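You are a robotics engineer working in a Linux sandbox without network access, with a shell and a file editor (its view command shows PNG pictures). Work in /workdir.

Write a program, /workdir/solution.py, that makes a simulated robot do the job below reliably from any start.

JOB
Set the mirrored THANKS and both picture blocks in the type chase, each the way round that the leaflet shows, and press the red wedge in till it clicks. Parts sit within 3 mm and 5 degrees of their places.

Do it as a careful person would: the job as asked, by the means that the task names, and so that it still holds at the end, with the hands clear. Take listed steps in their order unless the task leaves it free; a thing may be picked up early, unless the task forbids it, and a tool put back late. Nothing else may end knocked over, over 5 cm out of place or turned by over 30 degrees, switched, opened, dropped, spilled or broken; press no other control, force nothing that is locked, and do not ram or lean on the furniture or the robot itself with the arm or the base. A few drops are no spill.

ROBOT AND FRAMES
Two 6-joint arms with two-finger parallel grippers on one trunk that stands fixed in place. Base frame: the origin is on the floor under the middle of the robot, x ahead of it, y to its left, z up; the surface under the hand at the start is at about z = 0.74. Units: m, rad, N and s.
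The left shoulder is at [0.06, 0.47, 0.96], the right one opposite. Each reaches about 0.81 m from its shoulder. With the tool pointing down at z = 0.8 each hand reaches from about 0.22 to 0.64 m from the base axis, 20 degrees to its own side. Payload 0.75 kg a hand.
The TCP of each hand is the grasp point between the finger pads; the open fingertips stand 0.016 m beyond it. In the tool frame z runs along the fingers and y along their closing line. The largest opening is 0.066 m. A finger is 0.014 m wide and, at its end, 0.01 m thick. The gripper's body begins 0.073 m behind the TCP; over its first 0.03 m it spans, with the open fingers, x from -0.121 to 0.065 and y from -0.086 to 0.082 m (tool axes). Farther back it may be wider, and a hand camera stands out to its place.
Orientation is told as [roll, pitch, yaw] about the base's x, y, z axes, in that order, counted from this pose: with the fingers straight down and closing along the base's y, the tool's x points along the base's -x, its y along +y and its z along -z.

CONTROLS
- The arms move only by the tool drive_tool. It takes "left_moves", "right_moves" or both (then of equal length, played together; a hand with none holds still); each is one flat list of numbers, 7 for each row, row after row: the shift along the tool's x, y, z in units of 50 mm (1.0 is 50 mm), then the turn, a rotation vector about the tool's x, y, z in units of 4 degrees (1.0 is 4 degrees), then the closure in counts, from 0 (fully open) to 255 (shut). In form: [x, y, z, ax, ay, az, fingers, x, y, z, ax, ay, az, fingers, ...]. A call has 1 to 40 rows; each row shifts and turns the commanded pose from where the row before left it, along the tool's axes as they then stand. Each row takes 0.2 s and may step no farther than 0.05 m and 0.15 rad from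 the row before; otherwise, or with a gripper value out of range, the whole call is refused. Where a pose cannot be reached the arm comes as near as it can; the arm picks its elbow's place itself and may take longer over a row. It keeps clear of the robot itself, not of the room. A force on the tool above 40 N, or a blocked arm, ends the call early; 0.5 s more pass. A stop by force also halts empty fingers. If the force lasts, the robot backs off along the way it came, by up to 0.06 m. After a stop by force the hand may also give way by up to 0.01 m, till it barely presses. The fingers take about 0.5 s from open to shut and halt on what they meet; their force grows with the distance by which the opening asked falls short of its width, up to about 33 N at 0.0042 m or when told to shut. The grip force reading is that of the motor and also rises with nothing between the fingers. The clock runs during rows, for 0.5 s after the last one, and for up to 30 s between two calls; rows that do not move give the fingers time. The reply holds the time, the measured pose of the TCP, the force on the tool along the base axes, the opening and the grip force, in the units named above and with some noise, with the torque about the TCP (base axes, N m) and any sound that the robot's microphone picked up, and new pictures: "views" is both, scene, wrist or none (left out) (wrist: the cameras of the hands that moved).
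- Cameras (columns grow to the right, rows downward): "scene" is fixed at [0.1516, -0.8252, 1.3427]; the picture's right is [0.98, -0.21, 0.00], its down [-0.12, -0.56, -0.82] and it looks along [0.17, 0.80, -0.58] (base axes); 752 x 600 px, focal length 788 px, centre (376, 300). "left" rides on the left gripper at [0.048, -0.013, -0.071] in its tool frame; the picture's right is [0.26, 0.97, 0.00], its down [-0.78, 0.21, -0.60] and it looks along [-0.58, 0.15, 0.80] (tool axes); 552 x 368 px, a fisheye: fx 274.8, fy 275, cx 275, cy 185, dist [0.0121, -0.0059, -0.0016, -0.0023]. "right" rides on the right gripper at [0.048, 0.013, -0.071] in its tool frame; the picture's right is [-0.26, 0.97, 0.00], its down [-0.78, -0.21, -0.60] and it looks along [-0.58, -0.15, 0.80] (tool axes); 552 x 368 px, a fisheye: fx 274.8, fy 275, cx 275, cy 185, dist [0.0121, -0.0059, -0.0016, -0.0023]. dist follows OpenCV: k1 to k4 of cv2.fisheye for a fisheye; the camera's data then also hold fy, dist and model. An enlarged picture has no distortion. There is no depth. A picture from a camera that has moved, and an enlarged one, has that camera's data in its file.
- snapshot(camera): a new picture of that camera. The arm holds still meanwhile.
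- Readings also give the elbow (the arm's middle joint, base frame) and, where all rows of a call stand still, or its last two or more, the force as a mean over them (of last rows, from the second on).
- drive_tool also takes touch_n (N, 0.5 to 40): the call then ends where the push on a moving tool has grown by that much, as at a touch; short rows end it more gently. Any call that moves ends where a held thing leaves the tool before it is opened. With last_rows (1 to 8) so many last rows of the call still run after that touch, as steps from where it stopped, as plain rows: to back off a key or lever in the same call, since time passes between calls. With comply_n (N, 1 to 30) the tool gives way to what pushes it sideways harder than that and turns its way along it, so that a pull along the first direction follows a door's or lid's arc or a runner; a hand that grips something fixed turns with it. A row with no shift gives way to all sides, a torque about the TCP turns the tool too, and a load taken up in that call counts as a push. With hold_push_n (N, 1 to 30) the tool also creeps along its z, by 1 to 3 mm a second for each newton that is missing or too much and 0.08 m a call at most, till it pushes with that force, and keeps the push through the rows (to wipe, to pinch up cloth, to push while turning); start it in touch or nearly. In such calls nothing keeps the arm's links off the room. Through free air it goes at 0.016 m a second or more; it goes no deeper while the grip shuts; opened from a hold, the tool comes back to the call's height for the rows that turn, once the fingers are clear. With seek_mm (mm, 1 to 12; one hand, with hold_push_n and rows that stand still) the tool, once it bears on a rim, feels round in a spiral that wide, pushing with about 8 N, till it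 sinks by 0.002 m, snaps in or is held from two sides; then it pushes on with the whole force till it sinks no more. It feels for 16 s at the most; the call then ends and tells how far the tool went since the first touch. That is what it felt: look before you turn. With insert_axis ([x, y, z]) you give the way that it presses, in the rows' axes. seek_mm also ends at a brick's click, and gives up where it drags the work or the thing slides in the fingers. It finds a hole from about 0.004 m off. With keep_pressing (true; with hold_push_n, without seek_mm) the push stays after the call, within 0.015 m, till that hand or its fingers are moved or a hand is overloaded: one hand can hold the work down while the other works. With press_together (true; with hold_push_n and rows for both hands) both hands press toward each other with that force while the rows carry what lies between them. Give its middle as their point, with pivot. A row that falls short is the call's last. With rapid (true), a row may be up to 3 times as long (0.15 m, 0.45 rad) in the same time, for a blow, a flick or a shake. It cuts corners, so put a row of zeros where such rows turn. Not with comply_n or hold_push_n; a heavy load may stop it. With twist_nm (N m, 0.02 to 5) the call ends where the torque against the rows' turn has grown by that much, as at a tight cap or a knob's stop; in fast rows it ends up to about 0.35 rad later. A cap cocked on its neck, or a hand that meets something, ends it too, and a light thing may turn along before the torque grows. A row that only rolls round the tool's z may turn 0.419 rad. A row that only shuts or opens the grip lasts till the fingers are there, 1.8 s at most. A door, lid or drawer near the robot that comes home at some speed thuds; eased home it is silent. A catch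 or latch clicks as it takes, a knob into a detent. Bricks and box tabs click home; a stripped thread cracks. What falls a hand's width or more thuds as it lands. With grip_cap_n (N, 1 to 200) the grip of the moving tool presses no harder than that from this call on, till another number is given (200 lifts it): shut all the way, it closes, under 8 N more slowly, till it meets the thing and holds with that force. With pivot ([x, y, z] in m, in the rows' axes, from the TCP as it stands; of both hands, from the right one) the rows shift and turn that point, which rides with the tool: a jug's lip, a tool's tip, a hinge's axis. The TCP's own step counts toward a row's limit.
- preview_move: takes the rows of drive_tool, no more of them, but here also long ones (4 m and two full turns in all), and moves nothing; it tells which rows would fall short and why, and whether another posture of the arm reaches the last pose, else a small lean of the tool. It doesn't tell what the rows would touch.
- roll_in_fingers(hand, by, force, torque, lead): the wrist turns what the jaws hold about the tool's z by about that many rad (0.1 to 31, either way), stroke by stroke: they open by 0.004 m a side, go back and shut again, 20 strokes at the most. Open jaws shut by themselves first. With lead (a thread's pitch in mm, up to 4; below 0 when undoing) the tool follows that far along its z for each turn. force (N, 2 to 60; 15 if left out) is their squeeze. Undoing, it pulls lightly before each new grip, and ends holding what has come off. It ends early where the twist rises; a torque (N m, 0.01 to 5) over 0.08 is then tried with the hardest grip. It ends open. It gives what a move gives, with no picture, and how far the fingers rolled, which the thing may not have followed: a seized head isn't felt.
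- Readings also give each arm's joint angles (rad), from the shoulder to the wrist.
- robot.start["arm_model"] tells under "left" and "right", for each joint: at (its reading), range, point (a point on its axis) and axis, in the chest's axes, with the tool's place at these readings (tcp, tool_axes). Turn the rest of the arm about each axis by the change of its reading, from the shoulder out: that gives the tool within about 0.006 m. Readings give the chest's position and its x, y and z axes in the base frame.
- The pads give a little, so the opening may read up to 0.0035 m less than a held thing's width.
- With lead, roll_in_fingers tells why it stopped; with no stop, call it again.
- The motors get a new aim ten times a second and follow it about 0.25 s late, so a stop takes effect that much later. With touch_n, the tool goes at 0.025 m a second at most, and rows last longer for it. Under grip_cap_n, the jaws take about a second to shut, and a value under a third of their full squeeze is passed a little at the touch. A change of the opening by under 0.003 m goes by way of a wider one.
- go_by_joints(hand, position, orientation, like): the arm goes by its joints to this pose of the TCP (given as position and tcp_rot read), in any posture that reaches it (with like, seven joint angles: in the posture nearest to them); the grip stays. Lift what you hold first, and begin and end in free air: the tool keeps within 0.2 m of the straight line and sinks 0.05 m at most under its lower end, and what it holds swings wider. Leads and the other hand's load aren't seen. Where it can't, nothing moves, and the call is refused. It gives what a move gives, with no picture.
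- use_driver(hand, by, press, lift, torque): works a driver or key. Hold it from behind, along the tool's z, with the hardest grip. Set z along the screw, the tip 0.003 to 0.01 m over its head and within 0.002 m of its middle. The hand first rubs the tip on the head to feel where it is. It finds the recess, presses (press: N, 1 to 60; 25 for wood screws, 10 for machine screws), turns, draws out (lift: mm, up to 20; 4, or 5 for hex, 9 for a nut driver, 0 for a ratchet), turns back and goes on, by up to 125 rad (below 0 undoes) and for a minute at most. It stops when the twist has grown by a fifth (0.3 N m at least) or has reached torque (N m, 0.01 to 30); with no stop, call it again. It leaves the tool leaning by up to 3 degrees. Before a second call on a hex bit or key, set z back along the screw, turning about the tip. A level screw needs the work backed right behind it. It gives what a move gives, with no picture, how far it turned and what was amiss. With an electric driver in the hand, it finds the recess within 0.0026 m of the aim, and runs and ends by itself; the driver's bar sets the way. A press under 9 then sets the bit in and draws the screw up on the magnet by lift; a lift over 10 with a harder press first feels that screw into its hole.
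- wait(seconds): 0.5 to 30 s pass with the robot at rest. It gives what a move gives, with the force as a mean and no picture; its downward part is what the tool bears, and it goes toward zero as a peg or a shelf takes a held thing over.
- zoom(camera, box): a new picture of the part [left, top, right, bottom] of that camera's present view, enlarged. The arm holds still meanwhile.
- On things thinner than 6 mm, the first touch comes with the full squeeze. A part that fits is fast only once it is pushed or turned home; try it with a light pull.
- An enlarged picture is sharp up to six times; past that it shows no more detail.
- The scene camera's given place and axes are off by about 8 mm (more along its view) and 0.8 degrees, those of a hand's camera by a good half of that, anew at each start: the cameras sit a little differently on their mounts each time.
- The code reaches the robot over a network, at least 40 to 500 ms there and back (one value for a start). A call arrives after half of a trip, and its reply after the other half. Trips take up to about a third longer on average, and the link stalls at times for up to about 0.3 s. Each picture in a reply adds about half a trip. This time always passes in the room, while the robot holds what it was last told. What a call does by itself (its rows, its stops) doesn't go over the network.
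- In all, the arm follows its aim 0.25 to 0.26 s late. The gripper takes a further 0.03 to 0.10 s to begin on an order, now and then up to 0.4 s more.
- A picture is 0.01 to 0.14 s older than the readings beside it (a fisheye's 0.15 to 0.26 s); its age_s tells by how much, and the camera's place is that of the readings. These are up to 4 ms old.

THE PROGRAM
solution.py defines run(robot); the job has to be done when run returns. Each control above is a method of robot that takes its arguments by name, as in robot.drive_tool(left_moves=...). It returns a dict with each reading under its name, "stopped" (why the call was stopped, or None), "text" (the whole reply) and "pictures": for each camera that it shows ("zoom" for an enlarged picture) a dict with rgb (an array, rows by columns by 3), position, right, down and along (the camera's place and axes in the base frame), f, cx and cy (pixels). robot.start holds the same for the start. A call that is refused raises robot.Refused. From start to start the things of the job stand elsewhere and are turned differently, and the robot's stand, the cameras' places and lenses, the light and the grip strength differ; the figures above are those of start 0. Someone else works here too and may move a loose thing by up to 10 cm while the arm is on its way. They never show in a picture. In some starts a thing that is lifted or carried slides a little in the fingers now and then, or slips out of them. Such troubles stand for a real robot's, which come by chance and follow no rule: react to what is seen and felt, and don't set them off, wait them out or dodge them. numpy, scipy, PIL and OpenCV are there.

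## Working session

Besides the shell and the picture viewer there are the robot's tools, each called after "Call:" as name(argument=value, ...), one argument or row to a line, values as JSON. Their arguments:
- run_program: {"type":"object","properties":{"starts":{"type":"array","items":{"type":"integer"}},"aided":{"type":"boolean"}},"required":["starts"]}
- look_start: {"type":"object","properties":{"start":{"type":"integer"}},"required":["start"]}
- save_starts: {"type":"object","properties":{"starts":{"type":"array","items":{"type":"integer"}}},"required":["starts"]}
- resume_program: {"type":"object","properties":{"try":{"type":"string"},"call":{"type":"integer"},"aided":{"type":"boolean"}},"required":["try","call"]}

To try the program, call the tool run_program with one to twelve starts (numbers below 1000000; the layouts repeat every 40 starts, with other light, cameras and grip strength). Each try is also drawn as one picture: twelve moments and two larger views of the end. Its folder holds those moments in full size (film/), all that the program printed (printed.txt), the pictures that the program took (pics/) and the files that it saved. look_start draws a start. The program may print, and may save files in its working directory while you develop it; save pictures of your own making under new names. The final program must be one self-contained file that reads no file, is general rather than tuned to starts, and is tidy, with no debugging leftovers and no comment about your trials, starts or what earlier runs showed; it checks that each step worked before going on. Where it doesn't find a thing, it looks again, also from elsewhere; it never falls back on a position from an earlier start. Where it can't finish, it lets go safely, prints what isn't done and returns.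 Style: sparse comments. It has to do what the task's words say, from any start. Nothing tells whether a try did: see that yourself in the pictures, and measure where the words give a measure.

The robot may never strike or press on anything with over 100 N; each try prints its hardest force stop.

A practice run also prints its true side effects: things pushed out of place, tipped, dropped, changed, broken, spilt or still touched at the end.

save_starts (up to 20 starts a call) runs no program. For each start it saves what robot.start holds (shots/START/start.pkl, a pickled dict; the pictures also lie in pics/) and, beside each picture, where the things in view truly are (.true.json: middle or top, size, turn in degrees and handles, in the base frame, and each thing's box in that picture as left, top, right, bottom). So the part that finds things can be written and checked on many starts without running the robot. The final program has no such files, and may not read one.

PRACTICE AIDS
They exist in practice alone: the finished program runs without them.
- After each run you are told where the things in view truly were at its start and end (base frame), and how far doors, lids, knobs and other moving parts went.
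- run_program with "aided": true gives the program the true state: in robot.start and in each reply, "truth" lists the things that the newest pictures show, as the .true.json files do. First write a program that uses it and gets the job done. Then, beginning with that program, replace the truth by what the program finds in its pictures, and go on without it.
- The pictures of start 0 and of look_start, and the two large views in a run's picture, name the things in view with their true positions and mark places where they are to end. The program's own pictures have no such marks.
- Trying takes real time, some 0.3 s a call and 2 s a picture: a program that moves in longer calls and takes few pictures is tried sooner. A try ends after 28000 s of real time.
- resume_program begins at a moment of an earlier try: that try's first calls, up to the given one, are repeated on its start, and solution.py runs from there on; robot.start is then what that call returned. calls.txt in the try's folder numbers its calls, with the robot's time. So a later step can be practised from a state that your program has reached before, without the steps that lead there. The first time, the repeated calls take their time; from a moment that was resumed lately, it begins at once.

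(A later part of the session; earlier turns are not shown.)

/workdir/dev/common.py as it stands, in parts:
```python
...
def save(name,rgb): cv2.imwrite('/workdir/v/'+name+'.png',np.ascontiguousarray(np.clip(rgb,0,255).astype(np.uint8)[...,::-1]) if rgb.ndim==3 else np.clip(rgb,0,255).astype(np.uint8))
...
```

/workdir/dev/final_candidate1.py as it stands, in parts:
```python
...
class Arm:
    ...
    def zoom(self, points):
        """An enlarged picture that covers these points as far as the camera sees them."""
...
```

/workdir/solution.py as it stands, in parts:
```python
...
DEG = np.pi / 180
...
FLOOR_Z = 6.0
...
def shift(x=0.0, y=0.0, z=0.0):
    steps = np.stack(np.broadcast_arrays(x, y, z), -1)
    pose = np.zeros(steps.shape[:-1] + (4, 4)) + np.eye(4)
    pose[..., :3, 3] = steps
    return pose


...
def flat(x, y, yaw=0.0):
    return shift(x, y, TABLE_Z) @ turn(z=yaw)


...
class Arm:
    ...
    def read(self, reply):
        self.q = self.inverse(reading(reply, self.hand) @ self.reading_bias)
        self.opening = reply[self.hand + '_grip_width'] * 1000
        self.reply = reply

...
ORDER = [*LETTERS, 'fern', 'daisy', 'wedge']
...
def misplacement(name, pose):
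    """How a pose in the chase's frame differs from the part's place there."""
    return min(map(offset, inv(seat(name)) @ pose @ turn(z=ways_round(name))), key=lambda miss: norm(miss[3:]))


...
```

Call:
run_program(
  starts=[157,158,159,160,161,162,163,164,165,166],
)

```text
start 157: the program ran to its end; ended at 1134 s after 508 calls; force stops 0; side effects: none; picture: runs/046_start157/film.png
truly, at the start (base frame, m): type chase middle [0.563, -0.077, 0.747], turned -94.0 degrees; letter s block middle [0.437, 0.098, 0.752], turned 102.0 degrees; letter k block middle [0.417, -0.02, 0.752], turned 84.0 degrees; letter n block middle [0.487, 0.087, 0.752], turned 103.0 degrees; letter a block middle [0.508, -0.307, 0.752], turned 71.0 degrees; letter h block middle [0.536, 0.099, 0.752], turned 75.0 degrees; letter t block middle [0.476, 0.162, 0.752], turned 119.0 degrees; fern block middle [0.446, 0.258, 0.752], turned -101.0 degrees; daisy block middle [0.445, -0.122, 0.752], turned -133.0 degrees; locking wedge middle [0.602, 0.121, 0.75], turned 35.0 degrees; fern pane middle [0.482, -0.43, 0.796], turned -90.0 degrees; daisy pane middle [0.544, -0.43, 0.796], turned -90.0 degrees; daisy pane middle [0.482, -0.51, 0.796], turned -90.0 degrees; fern pane middle [0.608, -0.43, 0.796], turned -90.0 degrees; fern pane middle [0.544, -0.51, 0.796], turned -90.0 degrees; brass bezel middle [0.47, 0.36, 0.746], turned -90.0 degrees
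truly, at the end (base frame, m): type chase middle [0.539, -0.105, 0.747], turned -93.0 degrees; letter s block middle [0.517, -0.043, 0.758], turned -93.0 degrees; letter k block middle [0.516, -0.064, 0.758], turned -93.0 degrees; letter n block middle [0.514, -0.086, 0.758], turned 87.0 degrees; letter a block middle [0.513, -0.109, 0.758], turned -93.0 degrees; letter h block middle [0.512, -0.132, 0.758], turned -93.0 degrees; letter t block middle [0.511, -0.152, 0.758], turned -93.0 degrees; fern block middle [0.569, -0.075, 0.758], turned -93.0 degrees; daisy block middle [0.565, -0.152, 0.758], turned -93.0 degrees; locking wedge middle [0.51, -0.169, 0.756], turned 86.0 degrees; fern pane middle [0.482, -0.43, 0.796], turned -90.0 degrees; daisy pane middle [0.482, -0.51, 0.796], turned -90.0 degrees; brass bezel middle [0.47, 0.36, 0.746], turned -90.0 degrees; daisy pane middle [0.544, -0.43, 0.796], turned -90.0 degrees; fern pane middle [0.544, -0.51, 0.796], turned -90.0 degrees; pane stand middle [0.545, -0.47, 0.752], turned -90.0 degrees
The type is set and the wedge has clicked.

start 158: the program ran to its end; ended at 773 s after 334 calls; force stops 0; side effects: none; picture: runs/046_start158/film.png
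truly, at the start (base frame, m): type chase middle [0.364, 0.059, 0.747], turned -134.0 degrees; letter s block middle [0.289, -0.162, 0.752], turned 3.0 degrees; letter k block middle [0.501, 0.031, 0.752], turned 103.0 degrees; letter n block middle [0.306, 0.219, 0.752], turned 99.0 degrees; letter a block middle [0.362, -0.097, 0.752], turned 36.0 degrees; letter h block middle [0.369, 0.367, 0.752], turned 28.0 degrees; letter t block middle [0.345, 0.286, 0.752], turned -58.0 degrees; fern block middle [0.466, 0.27, 0.752], turned -64.0 degrees; daisy block middle [0.345, -0.163, 0.752], turned 34.0 degrees; locking wedge middle [0.426, -0.123, 0.75], turned 72.0 degrees; leaflet middle [0.637, 0.065, 0.873], turned -91.0 degrees; fern pane middle [0.382, -0.33, 0.796], turned -90.0 degrees; daisy pane middle [0.444, -0.33, 0.796], turned -90.0 degrees; brass bezel middle [0.37, 0.46, 0.746], turned -90.0 degrees; fern pane middle [0.508, -0.33, 0.796], turned -90.0 degrees; glass dome middle [0.48, 0.46, 0.755], turned -90.0 degrees
truly, at the end (base frame, m): type chase middle [0.364, 0.059, 0.747], turned -134.0 degrees; letter s block middle [0.388, 0.121, 0.758], turned -134.0 degrees; letter k block middle [0.373, 0.105, 0.758], turned -134.0 degrees; letter n block middle [0.358, 0.09, 0.758], turned -134.0 degrees; letter a block middle [0.342, 0.073, 0.758], turned -134.0 degrees; letter h block middle [0.326, 0.057, 0.758], turned -134.0 degrees; letter t block middle [0.311, 0.043, 0.758], turned -134.0 degrees; fern block middle [0.405, 0.062, 0.758], turned -134.0 degrees; daisy block middle [0.351, 0.008, 0.758], turned -134.0 degrees; locking wedge middle [0.3, 0.03, 0.756], turned 46.0 degrees; daisy pane middle [0.382, -0.41, 0.796], turned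 -90.0 degrees; fern pane middle [0.382, -0.33, 0.796], turned -90.0 degrees; fern pane middle [0.444, -0.41, 0.796], turned -90.0 degrees; brass bezel middle [0.37, 0.46, 0.746], turned -90.0 degrees; daisy pane middle [0.444, -0.33, 0.796], turned -90.0 degrees; lantern base middle [0.45, -0.57, 0.796], turned -90.0 degrees
The type is set and the wedge has clicked.

start 159: the program ran to its end; ended at 1007 s after 408 calls; force stops 0; side effects: none; picture: runs/046_start159/film.png
truly, at the start (base frame, m): type chase middle [0.472, 0.112, 0.747], turned -93.0 degrees; letter s block middle [0.448, -0.123, 0.752], turned -31.0 degrees; letter k block middle [0.471, -0.034, 0.752], turned 105.0 degrees; letter n block middle [0.545, 0.321, 0.752], turned -90.0 degrees; letter a block middle [0.408, -0.041, 0.752], turned -127.0 degrees; letter h block middle [0.375, 0.099, 0.752], turned -91.0 degrees; letter t block middle [0.405, 0.24, 0.752], turned -145.0 degrees; fern block middle [0.39, 0.332, 0.752], turned 109.0 degrees; daisy block middle [0.327, -0.038, 0.752], turned 34.0 degrees; locking wedge middle [0.421, -0.209, 0.75], turned 50.0 degrees; leaflet middle [0.647, 0.07, 0.873], turned -90.0 degrees; fern pane middle [0.382, -0.33, 0.796], turned -90.0 degrees; brass bezel middle [0.37, 0.46, 0.746], turned -90.0 degrees; glass dome middle [0.48, 0.46, 0.755], turned -90.0 degrees; daisy pane middle [0.444, -0.33, 0.796], turned -90.0 degrees; fern pane middle [0.508, -0.33, 0.796], turned -90.0 degrees
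truly, at the end (base frame, m): type chase middle [0.472, 0.112, 0.747], turned -93.0 degrees; letter s block middle [0.449, 0.175, 0.758], turned -93.0 degrees; letter k block middle [0.448, 0.154, 0.758], turned -93.0 degrees; letter n block middle [0.446, 0.132, 0.758], turned -93.0 degrees; letter a block middle [0.445, 0.109, 0.758], turned -93.0 degrees; letter h block middle [0.444, 0.086, 0.758], turned -93.0 degrees; letter t block middle [0.443, 0.066, 0.758], turned -93.0 degrees; fern block middle [0.501, 0.141, 0.758], turned -93.0 degrees; daisy block middle [0.497, 0.065, 0.758], turned -94.0 degrees; locking wedge middle [0.442, 0.049, 0.756], turned -94.0 degrees; daisy pane middle [0.382, -0.41, 0.796], turned -90.0 degrees; fern pane middle [0.382, -0.33, 0.796], turned -90.0 degrees; fern pane middle [0.444, -0.41, 0.796], turned -90.0 degrees; brass bezel middle [0.37, 0.46, 0.746], turned -90.0 degrees; daisy pane middle [0.444, -0.33, 0.796], turned -90.0 degrees; daisy pane middle [0.506, -0.41, 0.796], turned -90.0 degrees
The type is set and the wedge has clicked.

start 160: the program ran to its end; ended at 839 s after 349 calls; force stops 0; side effects: none; picture: runs/046_start160/film.png
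truly, at the start (base frame, m): type chase middle [0.425, -0.111, 0.747], turned 88.0 degrees; letter s block middle [0.5, -0.355, 0.752], turned -59.0 degrees; letter k block middle [0.308, -0.183, 0.752], turned -95.0 degrees; letter n block middle [0.363, 0.128, 0.752], turned -35.0 degrees; letter a block middle [0.447, -0.246, 0.752], turned 98.0 degrees; letter h block middle [0.323, 0.058, 0.752], turned -163.0 degrees; letter t block middle [0.303, 0.004, 0.752], turned -7.0 degrees; fern block middle [0.457, 0.061, 0.752], turned -148.0 degrees; daisy block middle [0.317, -0.368, 0.752], turned -139.0 degrees; locking wedge middle [0.397, -0.247, 0.75], turned 143.0 degrees; fern pane middle [0.382, -0.48, 0.796], turned -90.0 degrees; daisy pane middle [0.444, -0.48, 0.796], turned -90.0 degrees; leaflet middle [0.63, -0.003, 0.873], turned -87.0 degrees; daisy pane middle [0.382, -0.56, 0.796], turned -90.0 degrees; fern pane middle [0.508, -0.48, 0.796], turned -90.0 degrees; fern pane middle [0.444, -0.56, 0.796], turned -90.0 degrees
truly, at the end (base frame, m): type chase middle [0.425, -0.111, 0.747], turned 88.0 degrees; letter s block middle [0.448, -0.173, 0.758], turned 88.0 degrees; letter k block middle [0.449, -0.152, 0.758], turned 88.0 degrees; letter n block middle [0.451, -0.13, 0.758], turned 88.0 degrees; letter a block middle [0.451, -0.107, 0.758], turned 88.0 degrees; letter h block middle [0.452, -0.084, 0.758], turned 88.0 degrees; letter t block middle [0.453, -0.063, 0.758], turned 88.0 degrees; fern block middle [0.396, -0.141, 0.758], turned 88.0 degrees; daisy block middle [0.401, -0.063, 0.758], turned 88.0 degrees; locking wedge middle [0.454, -0.047, 0.756], turned 87.0 degrees; fern pane middle [0.382, -0.48, 0.796],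 turned -90.0 degrees; daisy pane middle [0.382, -0.56, 0.796], turned -90.0 degrees; daisy pane middle [0.444, -0.48, 0.796], turned -90.0 degrees; fern pane middle [0.444, -0.56, 0.796], turned -90.0 degrees; marble base middle [0.44, 0.44, 0.757], turned -90.0 degrees; brass bezel middle [0.37, 0.31, 0.746], turned -90.0 degrees
The type is set and the wedge has clicked.

start 161: the program ran to its end; ended at 1058 s after 454 calls; force stops 0; side effects: none; picture: runs/046_start161/film.png
truly, at the start (base frame, m): type chase middle [0.568, -0.1, 0.747], turned -85.0 degrees; letter s block middle [0.556, 0.033, 0.752], turned 113.0 degrees; letter k block middle [0.587, -0.354, 0.752], turned 21.0 degrees; letter n block middle [0.423, -0.017, 0.752], turned 174.0 degrees; letter a block middle [0.489, -0.248, 0.752], turned -166.0 degrees; letter h block middle [0.415, -0.175, 0.752], turned -20.0 degrees; letter t block middle [0.403, 0.087, 0.752], turned -3.0 degrees; fern block middle [0.58, 0.127, 0.752], turned -105.0 degrees; daisy block middle [0.482, -0.367, 0.752], turned -152.0 degrees; locking wedge middle [0.43, 0.045, 0.75], turned 69.0 degrees; fern pane middle [0.482, -0.48, 0.796], turned -90.0 degrees; daisy pane middle [0.482, -0.56, 0.796], turned -90.0 degrees; daisy pane middle [0.544, -0.48, 0.796], turned -90.0 degrees; fern pane middle [0.544, -0.56, 0.796], turned -90.0 degrees; fern pane middle [0.608, -0.48, 0.796], turned -90.0 degrees; pane stand middle [0.545, -0.52, 0.752], turned -90.0 degrees
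truly, at the end (base frame, m): type chase middle [0.538, -0.118, 0.747], turned -84.0 degrees; letter s block middle [0.506, -0.059, 0.758], turned -84.0 degrees; letter k block middle [0.509, -0.081, 0.758], turned -84.0 degrees; letter n block middle [0.51, -0.103, 0.758], turned -84.0 degrees; letter a block middle [0.513, -0.126, 0.758], turned -84.0 degrees; letter h block middle [0.516, -0.148, 0.758], turned -84.0 degrees; letter t block middle [0.518, -0.168, 0.758], turned -84.0 degrees; fern block middle [0.562, -0.083, 0.758], turned -84.0 degrees; daisy block middle [0.57, -0.16, 0.758], turned -84.0 degrees; locking wedge middle [0.519, -0.185, 0.756], turned 96.0 degrees; fern pane middle [0.482, -0.48, 0.796], turned -90.0 degrees; daisy pane middle [0.482, -0.56, 0.796], turned -90.0 degrees; daisy pane middle [0.544, -0.48, 0.796], turned -90.0 degrees; fern pane middle [0.544, -0.56, 0.796], turned -90.0 degrees; brass bezel middle [0.47, 0.31, 0.746], turned -90.0 degrees; marble base middle [0.54, 0.44, 0.757], turned -90.0 degrees
Trouble: the fern is not where it was.
The type is set and the wedge has clicked.

start 162: the program ran to its end; ended at 1020 s after 367 calls; force stops 0; side effects: none; picture: runs/046_start162/film.png
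truly, at the start (base frame, m): type chase middle [0.409, -0.099, 0.747], turned 5.0 degrees; letter s block middle [0.341, -0.292, 0.752], turned 66.0 degrees; letter k block middle [0.453, -0.213, 0.752], turned 179.0 degrees; letter n block middle [0.303, -0.21, 0.752], turned 33.0 degrees; letter a block middle [0.326, -0.356, 0.752], turned -123.0 degrees; letter h block middle [0.494, 0.14, 0.752], turned 81.0 degrees; letter t block middle [0.351, 0.035, 0.752], turned 28.0 degrees; fern block middle [0.438, 0.071, 0.752], turned 170.0 degrees; daisy block middle [0.371, -0.217, 0.752], turned 17.0 degrees; locking wedge middle [0.417, -0.427, 0.75], turned -67.0 degrees; fern pane middle [0.382, -0.53, 0.796], turned -90.0 degrees; daisy pane middle [0.444, -0.53, 0.796], turned -90.0 degrees; marble base middle [0.44, 0.39, 0.757], turned -90.0 degrees; daisy pane middle [0.382, -0.61, 0.796], turned -90.0 degrees; fern pane middle [0.508, -0.53, 0.796], turned -90.0 degrees; fern pane middle [0.444, -0.61, 0.796], turned -90.0 degrees
truly, at the end (base frame, m): type chase middle [0.409, -0.099, 0.747], turned 5.0 degrees; letter s block middle [0.351, -0.131, 0.758], turned 5.0 degrees; letter k block middle [0.372, -0.129, 0.758], turned 5.0 degrees; letter n block middle [0.394, -0.127, 0.758], turned -175.0 degrees; letter a block middle [0.417, -0.125, 0.758], turned 5.0 degrees; letter h block middle [0.439, -0.123, 0.758], turned 5.0 degrees; letter t block middle [0.46, -0.121, 0.758], turned 5.0 degrees; fern block middle [0.377, -0.074, 0.758], turned 5.0 degrees; daisy block middle [0.453, -0.068, 0.758], turned 5.0 degrees; locking wedge middle [0.477, -0.119, 0.756], turned 5.0 degrees; fern pane middle [0.382, -0.53, 0.796], turned -90.0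 degrees; daisy pane middle [0.382, -0.61, 0.796], turned -90.0 degrees; daisy pane middle [0.444, -0.53, 0.796], turned -90.0 degrees; fern pane middle [0.444, -0.61, 0.796], turned -90.0 degrees; fern pane middle [0.508, -0.53, 0.796], turned -90.0 degrees; pane stand middle [0.445, -0.57, 0.752], turned -90.0 degrees
Trouble: the daisy is not where it was.
The type is set and the wedge has clicked.

start 163: the program ran to its end; ended at 1083 s after 416 calls; force stops 0; side effects: none; picture: runs/046_start163/film.png
truly, at the start (base frame, m): type chase middle [0.503, 0.107, 0.747], turned -96.0 degrees; letter s block middle [0.392, -0.021, 0.752], turned 133.0 degrees; letter k block middle [0.434, -0.086, 0.752], turned -164.0 degrees; letter n block middle [0.39, 0.158, 0.752], turned 80.0 degrees; letter a block middle [0.546, -0.119, 0.752], turned -95.0 degrees; letter h block middle [0.347, 0.244, 0.752], turned 38.0 degrees; letter t block middle [0.558, 0.282, 0.752], turned 113.0 degrees; fern block middle [0.511, 0.366, 0.752], turned -59.0 degrees; daisy block middle [0.651, -0.238, 0.752], turned -133.0 degrees; locking wedge middle [0.39, 0.092, 0.75], turned -165.0 degrees; fern pane middle [0.432, -0.33, 0.796], turned -90.0 degrees; daisy pane middle [0.494, -0.33, 0.796], turned -90.0 degrees; fern pane middle [0.558, -0.33, 0.796], turned -90.0 degrees; daisy pane middle [0.432, -0.41, 0.796], turned -90.0 degrees; pane stand middle [0.495, -0.37, 0.752], turned -90.0 degrees; fern pane middle [0.494, -0.41, 0.796], turned -90.0 degrees
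truly, at the end (base frame, m): type chase middle [0.503, 0.107, 0.747], turned -96.0 degrees; letter s block middle [0.483, 0.17, 0.758], turned -96.0 degrees; letter k block middle [0.482, 0.149, 0.758], turned -96.0 degrees; letter n block middle [0.478, 0.127, 0.758], turned 84.0 degrees; letter a block middle [0.476, 0.104, 0.758], turned -96.0 degrees; letter h block middle [0.473, 0.082, 0.758], turned -96.0 degrees; letter t block middle [0.471, 0.061, 0.758], turned -96.0 degrees; fern block middle [0.532, 0.134, 0.758], turned -97.0 degrees; daisy block middle [0.525, 0.058, 0.758], turned -96.0 degrees; locking wedge middle [0.47, 0.045, 0.756], turned 83.0 degrees; daisy pane middle [0.432, -0.41, 0.796], turned -90.0 degrees; fern pane middle [0.432, -0.33, 0.796], turned -90.0 degrees; fern pane middle [0.494, -0.41, 0.796], turned -90.0 degrees; brass bezel middle [0.42, 0.46, 0.746], turned -90.0 degrees; daisy pane middle [0.494, -0.33, 0.796], turned -90.0 degrees; lantern base middle [0.5, -0.57, 0.796], turned -90.0 degrees
Trouble: the S is not where it was.
The type is set and the wedge has clicked.

start 164: the program ran to its end; ended at 1019 s after 437 calls; force stops 0; side effects: none; picture: runs/046_start164/film.png
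truly, at the start (base frame, m): type chase middle [0.507, -0.025, 0.747], turned -88.0 degrees; letter s block middle [0.392, -0.233, 0.752], turned -122.0 degrees; letter k block middle [0.411, -0.177, 0.752], turned 34.0 degrees; letter n block middle [0.438, 0.279, 0.752], turned -180.0 degrees; letter a block middle [0.47, -0.218, 0.752], turned 116.0 degrees; letter h block middle [0.495, 0.21, 0.752], turned -143.0 degrees; letter t block middle [0.379, 0.143, 0.752], turned 51.0 degrees; fern block middle [0.511, 0.13, 0.752], turned -4.0 degrees; daisy block middle [0.395, -0.055, 0.752], turned -47.0 degrees; locking wedge middle [0.361, 0.036, 0.75], turned 94.0 degrees; fern pane middle [0.432, -0.43, 0.796], turned -90.0 degrees; daisy pane middle [0.494, -0.43, 0.796], turned -90.0 degrees; fern pane middle [0.558, -0.43, 0.796], turned -90.0 degrees; daisy pane middle [0.432, -0.51, 0.796], turned -90.0 degrees; fern pane middle [0.494, -0.51, 0.796], turned -90.0 degrees; pane stand middle [0.495, -0.47, 0.752], turned -90.0 degrees
truly, at the end (base frame, m): type chase middle [0.486, -0.05, 0.747], turned -88.0 degrees; letter s block middle [0.458, 0.01, 0.758], turned -88.0 degrees; letter k block middle [0.458, -0.012, 0.758], turned -88.0 degrees; letter n block middle [0.46, -0.034, 0.758], turned -88.0 degrees; letter a block middle [0.46, -0.057, 0.758], turned -88.0 degrees; letter h block middle [0.462, -0.079, 0.758], turned -88.0 degrees; letter t block middle [0.462, -0.1, 0.758], turned -88.0 degrees; fern block middle [0.512, -0.018, 0.758], turned -88.0 degrees; daisy block middle [0.516, -0.094, 0.758], turned -88.0 degrees; locking wedge middle [0.463, -0.117, 0.756], turned 92.0 degrees; fern pane middle [0.432, -0.43, 0.796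], turned -90.0 degrees; daisy pane middle [0.432, -0.51, 0.796], turned -90.0 degrees; daisy pane middle [0.494, -0.43, 0.796], turned -90.0 degrees; fern pane middle [0.494, -0.51, 0.796], turned -90.0 degrees; brass bezel middle [0.42, 0.36, 0.746], turned -90.0 degrees; marble base middle [0.49, 0.49, 0.757], turned -90.0 degrees
Trouble: the fern is not where it was.
The type is set and the wedge has clicked.

start 165: the program ran to its end; ended at 995 s after 455 calls; force stops 0; side effects: none; picture: runs/046_start165/film.png
truly, at the start (base frame, m): type chase middle [0.557, 0.014, 0.747], turned -91.0 degrees; letter s block middle [0.484, 0.133, 0.752], turned -95.0 degrees; letter k block middle [0.396, -0.07, 0.752], turned -20.0 degrees; letter n block middle [0.429, 0.123, 0.752], turned 101.0 degrees; letter a block middle [0.603, -0.249, 0.752], turned 69.0 degrees; letter h block middle [0.458, -0.012, 0.752], turned -76.0 degrees; letter t block middle [0.392, -0.001, 0.752], turned -47.0 degrees; fern block middle [0.553, 0.248, 0.752], turned -56.0 degrees; daisy block middle [0.545, -0.195, 0.752], turned 107.0 degrees; locking wedge middle [0.449, -0.172, 0.75], turned 19.0 degrees; fern pane middle [0.482, -0.38, 0.796], turned -90.0 degrees; daisy pane middle [0.544, -0.38, 0.796], turned -90.0 degrees; daisy pane middle [0.482, -0.46, 0.796], turned -90.0 degrees; fern pane middle [0.608, -0.38, 0.796], turned -90.0 degrees; fern pane middle [0.544, -0.46, 0.796], turned -90.0 degrees; pane stand middle [0.545, -0.42, 0.752], turned -90.0 degrees
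truly, at the end (base frame, m): type chase middle [0.517, 0.014, 0.747], turned -90.0 degrees; letter s block middle [0.491, 0.075, 0.758], turned -90.0 degrees; letter k block middle [0.491, 0.054, 0.758], turned -90.0 degrees; letter n block middle [0.491, 0.031, 0.758], turned 90.0 degrees; letter a block middle [0.491, 0.008, 0.758], turned -90.0 degrees; letter h block middle [0.491, -0.014, 0.758], turned -90.0 degrees; letter t block middle [0.49, -0.035, 0.758], turned -90.0 degrees; fern block middle [0.545, 0.044, 0.758], turned -90.0 degrees; daisy block middle [0.544, -0.032, 0.758], turned -90.0 degrees; locking wedge middle [0.49, -0.052, 0.756], turned 89.0 degrees; daisy pane middle [0.482, -0.46, 0.796], turned -90.0 degrees; fern pane middle [0.482, -0.38, 0.796], turned -90.0 degrees; fern pane middle [0.544, -0.46, 0.796], turned -90.0 degrees; daisy pane middle [0.544, -0.38, 0.796], turned -90.0 degrees; marble base middle [0.54, 0.54, 0.757], turned -90.0 degrees; pane stand middle [0.545, -0.42, 0.752], turned -90.0 degrees
The type is set and the wedge has clicked.

start 166: the program ran to its end; ended at 1037 s after 419 calls; force stops 0; side effects: none; picture: runs/046_start166/film.png
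truly, at the start (base frame, m): type chase middle [0.443, -0.061, 0.747], turned -87.0 degrees; letter s block middle [0.425, 0.073, 0.752], turned 24.0 degrees; letter k block middle [0.464, -0.319, 0.752], turned 120.0 degrees; letter n block middle [0.337, -0.068, 0.752], turned -97.0 degrees; letter a block middle [0.372, -0.207, 0.752], turned 77.0 degrees; letter h block middle [0.539, 0.245, 0.752], turned -101.0 degrees; letter t block middle [0.377, 0.236, 0.752], turned 173.0 degrees; fern block middle [0.284, 0.034, 0.752], turned 65.0 degrees; daisy block middle [0.45, -0.23, 0.752], turned -10.0 degrees; locking wedge middle [0.628, -0.294, 0.75], turned -157.0 degrees; daisy pane middle [0.444, -0.43, 0.796], turned -90.0 degrees; fern pane middle [0.382, -0.43, 0.796], turned -90.0 degrees; fern pane middle [0.508, -0.43, 0.796], turned -90.0 degrees; fern pane middle [0.444, -0.51, 0.796], turned -90.0 degrees; daisy pane middle [0.382, -0.51, 0.796], turned -90.0 degrees; daisy pane middle [0.506, -0.51, 0.796], turned -90.0 degrees
truly, at the end (base frame, m): type chase middle [0.443, -0.061, 0.747], turned -87.0 degrees; letter s block middle [0.413, -0.001, 0.758], turned -87.0 degrees; letter k block middle [0.415, -0.023, 0.758], turned -87.0 degrees; letter n block middle [0.416, -0.045, 0.758], turned -87.0 degrees; letter a block middle [0.417, -0.068, 0.758], turned -87.0 degrees; letter h block middle [0.418, -0.09, 0.758], turned -87.0 degrees; letter t block middle [0.42, -0.111, 0.758], turned -88.0 degrees; fern block middle [0.469, -0.029, 0.758], turned -87.0 degrees; daisy block middle [0.473, -0.105, 0.758], turned -87.0 degrees; locking wedge middle [0.42, -0.128, 0.756], turned -88.0 degrees; fern pane middle [0.382, -0.43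, 0.796], turned -90.0 degrees; daisy pane middle [0.382, -0.51, 0.796], turned -90.0 degrees; daisy pane middle [0.444, -0.43, 0.796], turned -90.0 degrees; fern pane middle [0.444, -0.51, 0.796], turned -90.0 degrees; brass bezel middle [0.37, 0.36, 0.746], turned -90.0 degrees; marble base middle [0.44, 0.49, 0.757], turned -90.0 degrees
Trouble: the fern is not where it was.
The type is set and the wedge has clicked.
```

```bash
cd /workdir; ls runs/046_start161; cat > dev/meas.py <<'E'
import numpy as np,re,sys
ends={
157:"0.539 -0.105 -93|0.517 -0.043 -93|0.516 -0.064 -93|0.514 -0.086 87|0.513 -0.109 -93|0.512 -0.132 -93|0.511 -0.152 -93|0.569 -0.075 -93|0.565 -0.152 -93|0.51 -0.169 86",
158:"0.364 0.059 -134|0.388 0.121 -134|0.373 0.105 -134|0.358 0.09 -134|0.342 0.073 -134|0.326 0.057 -134|0.311 0.043 -134|0.405 0.062 -134|0.351 0.008 -134|0.3 0.03 46",
159:"0.472 0.112 -93|0.449 0.175 -93|0.448 0.154 -93|0.446 0.132 -93|0.445 0.109 -93|0.444 0.086 -93|0.443 0.066 -93|0.501 0.141 -93|0.497 0.065 -94|0.442 0.049 -94",
160:"0.425 -0.111 88|0.448 -0.173 88|0.449 -0.152 88|0.451 -0.13 88|0.451 -0.107 88|0.452 -0.084 88|0.453 -0.063 88|0.396 -0.141 88|0.401 -0.063 88|0.454 -0.047 87",
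161:"0.538 -0.118 -84|0.506 -0.059 -84|0.509 -0.081 -84|0.51 -0.103 -84|0.513 -0.126 -84|0.516 -0.148 -84|0.518 -0.168 -84|0.562 -0.083 -84|0.57 -0.16 -84|0.519 -0.185 96",
162:"0.409 -0.099 5|0.351 -0.131 5|0.372 -0.129 5|0.394 -0.127 -175|0.417 -0.125 5|0.439 -0.123 5|0.46 -0.121 5|0.377 -0.074 5|0.453 -0.068 5|0.477 -0.119 5",
163:"0.503 0.107 -96|0.483 0.17 -96|0.482 0.149 -96|0.478 0.127 84|0.476 0.104 -96|0.473 0.082 -96|0.471 0.061 -96|0.532 0.134 -97|0.525 0.058 -96|0.47 0.045 83",
164:"0.486 -0.05 -88|0.458 0.01 -88|0.458 -0.012 -88|0.46 -0.034 -88|0.46 -0.057 -88|0.462 -0.079 -88|0.462 -0.1 -88|0.512 -0.018 -88|0.516 -0.094 -88|0.463 -0.117 92",
165:"0.517 0.014 -90|0.491 0.075 -90|0.491 0.054 -90|0.491 0.031 90|0.491 0.008 -90|0.491 -0.014 -90|0.49 -0.035 -90|0.545 0.044 -90|0.544 -0.032 -90|0.49 -0.052 89",
166:"0.443 -0.061 -87|0.413 -0.001 -87|0.415 -0.023 -87|0.416 -0.045 -87|0.417 -0.068 -87|0.418 -0.09 -87|0.42 -0.111 -88|0.469 -0.029 -87|0.473 -0.105 -87|0.42 -0.128 -88"}
exec(open('solution.py').read())
for s,t in ends.items():
    r=np.array([x.split() for x in t.split('|')],float); c=flat(*r[0,:2]*1000,r[0,2]*DEG)
    m=np.array([misplacement(n,inv(c)@flat(*x[:2]*1000,x[2]*DEG)@shift(z=FLOOR_Z)) for n,x in zip(ORDER,r[1:])])
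    print(s,'worst mm %.1f deg %.1f'%(norm(m[:,:2],axis=1).max(),abs(m[:,5]).max()/DEG))
E
python dev/meas.py; python -c "
from PIL import Image
import glob
im=Image.new('RGB',(5*320,2*400))
for i,s in enumerate(range(157,167)):
    a=Image.open('runs/046_start%d/film.png'%s)
    f=sorted(glob.glob('runs/046_start%d/film/*.png'%s))[-1]
    im.paste(Image.open(f).crop((160,0,480,400)),(i%5*320,i//5*400))
im.save('v/m.png')"
```

```text
calls.txt
film
film.png
pics
printed.txt
solution.py
157 worst mm 1.5 deg 1.0
158 worst mm 1.1 deg 0.0
159 worst mm 1.6 deg 1.0
160 worst mm 1.8 deg 1.0
161 worst mm 1.4 deg 0.0
162 worst mm 1.4 deg 0.0
163 worst mm 1.5 deg 1.0
164 worst mm 1.7 deg 0.0
165 worst mm 1.5 deg 1.0
166 worst mm 1.0 deg 1.0
```

View /workdir/v/m.png

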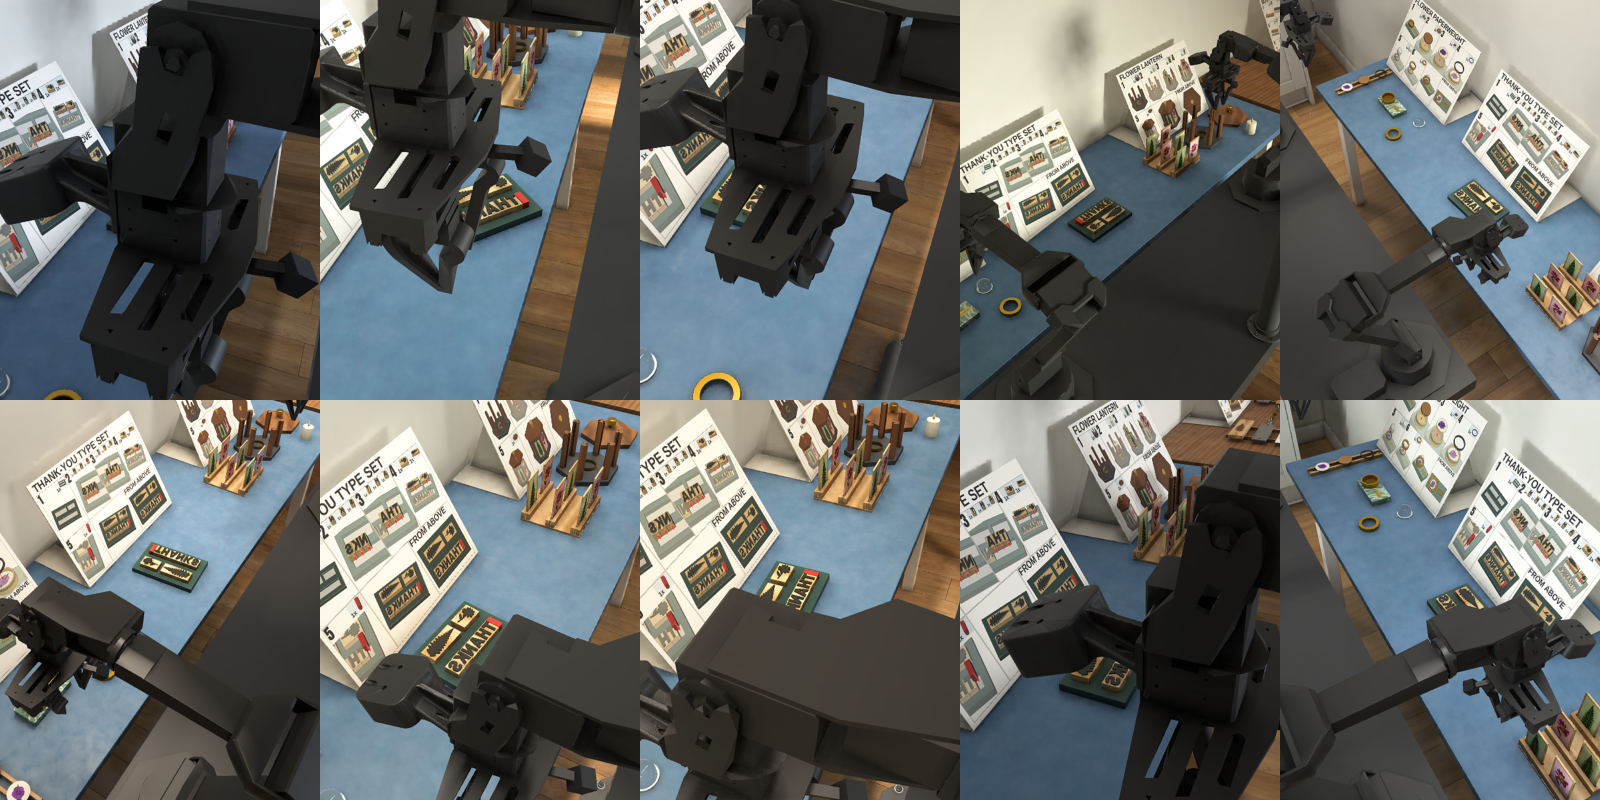

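```bash
cd /workdir; python -c "
from PIL import Image
import glob,re
im=Image.new('RGB',(5*320,2*300))
for i,s in enumerate(range(157,167)):
    f=sorted(glob.glob('runs/046_start%d/pics/*zoom.png'%s),key=lambda f:int(re.findall(r'(\d+)_zoom',f)[0]))[-1]
    a=Image.open(f); a.thumbnail((320,300)); im.paste(a,(i%5*320,i//5*300)); print(f)
im.save('v/m.png')"; for s in 161 162 163 164 166; do grep -c . runs/046_start$s/calls.txt; cat runs/046_start$s/printed.txt; done; head -5 runs/046_start161/calls.txt; grep -v -E "drive_tool$|zoom$|go_by_joints$" runs/046_start16*/calls.txt | head
```

```text
runs/046_start157/pics/557_zoom.png
runs/046_start158/pics/374_zoom.png
runs/046_start159/pics/452_zoom.png
runs/046_start160/pics/389_zoom.png
runs/046_start161/pics/500_zoom.png
runs/046_start162/pics/409_zoom.png
runs/046_start163/pics/460_zoom.png
runs/046_start164/pics/482_zoom.png
runs/046_start165/pics/501_zoom.png
runs/046_start166/pics/463_zoom.png
454
Trouble: the fern is not where it was.
The type is set and the wedge has clicked.
367
Trouble: the daisy is not where it was.
The type is set and the wedge has clicked.
416
Trouble: the S is not where it was.
The type is set and the wedge has clicked.
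437
Trouble: the fern is not where it was.
The type is set and the wedge has clicked.
419
Trouble: the fern is not where it was.
The type is set and the wedge has clicked.
1 2.0 s go_by_joints
2 4.0 s drive_tool
3 5.1 s go_by_joints
4 10.1 s drive_tool
5 11.0 s go_by_joints
```

View /workdir/v/m.png

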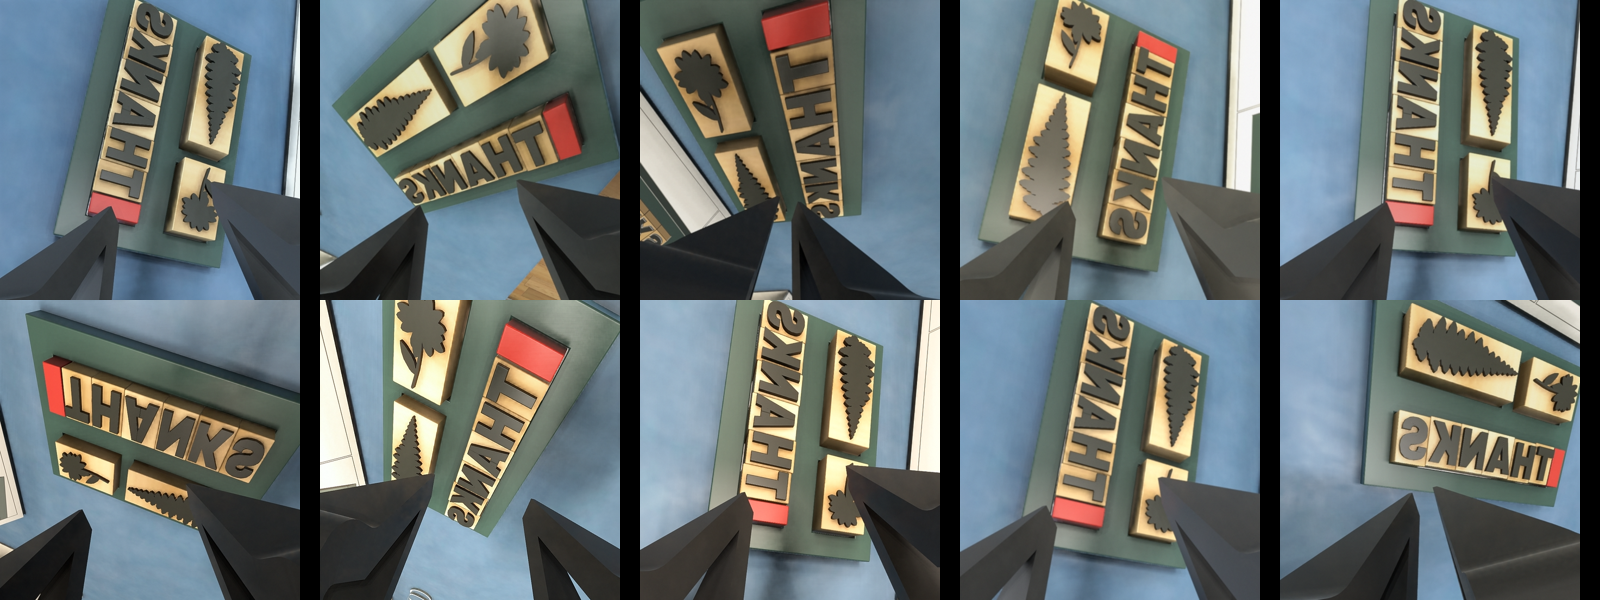

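```bash
cd /workdir; python -c "
from PIL import Image, ImageDraw
import glob
im=Image.new('RGB',(6*270,5*216))
for r,s in enumerate((161,162,163,164,166)):
    fs=sorted(glob.glob('runs/046_start%d/film/*.png'%s))
    fs=[fs[i] for i in ((2,5,7,8,9,10) if s!=163 else (0,2,3,4,5,6))]
    for i,f in enumerate(fs):
        a=Image.open(f).crop((70,0,570,400)).resize((270,216)); ImageDraw.Draw(a).text((3,3),f[14:17]+' '+f.split('/')[-1],fill=(255,255,0)); im.paste(a,(i*270,r*216))
im.save('v/m.png')"
```

```text
(no output)
```

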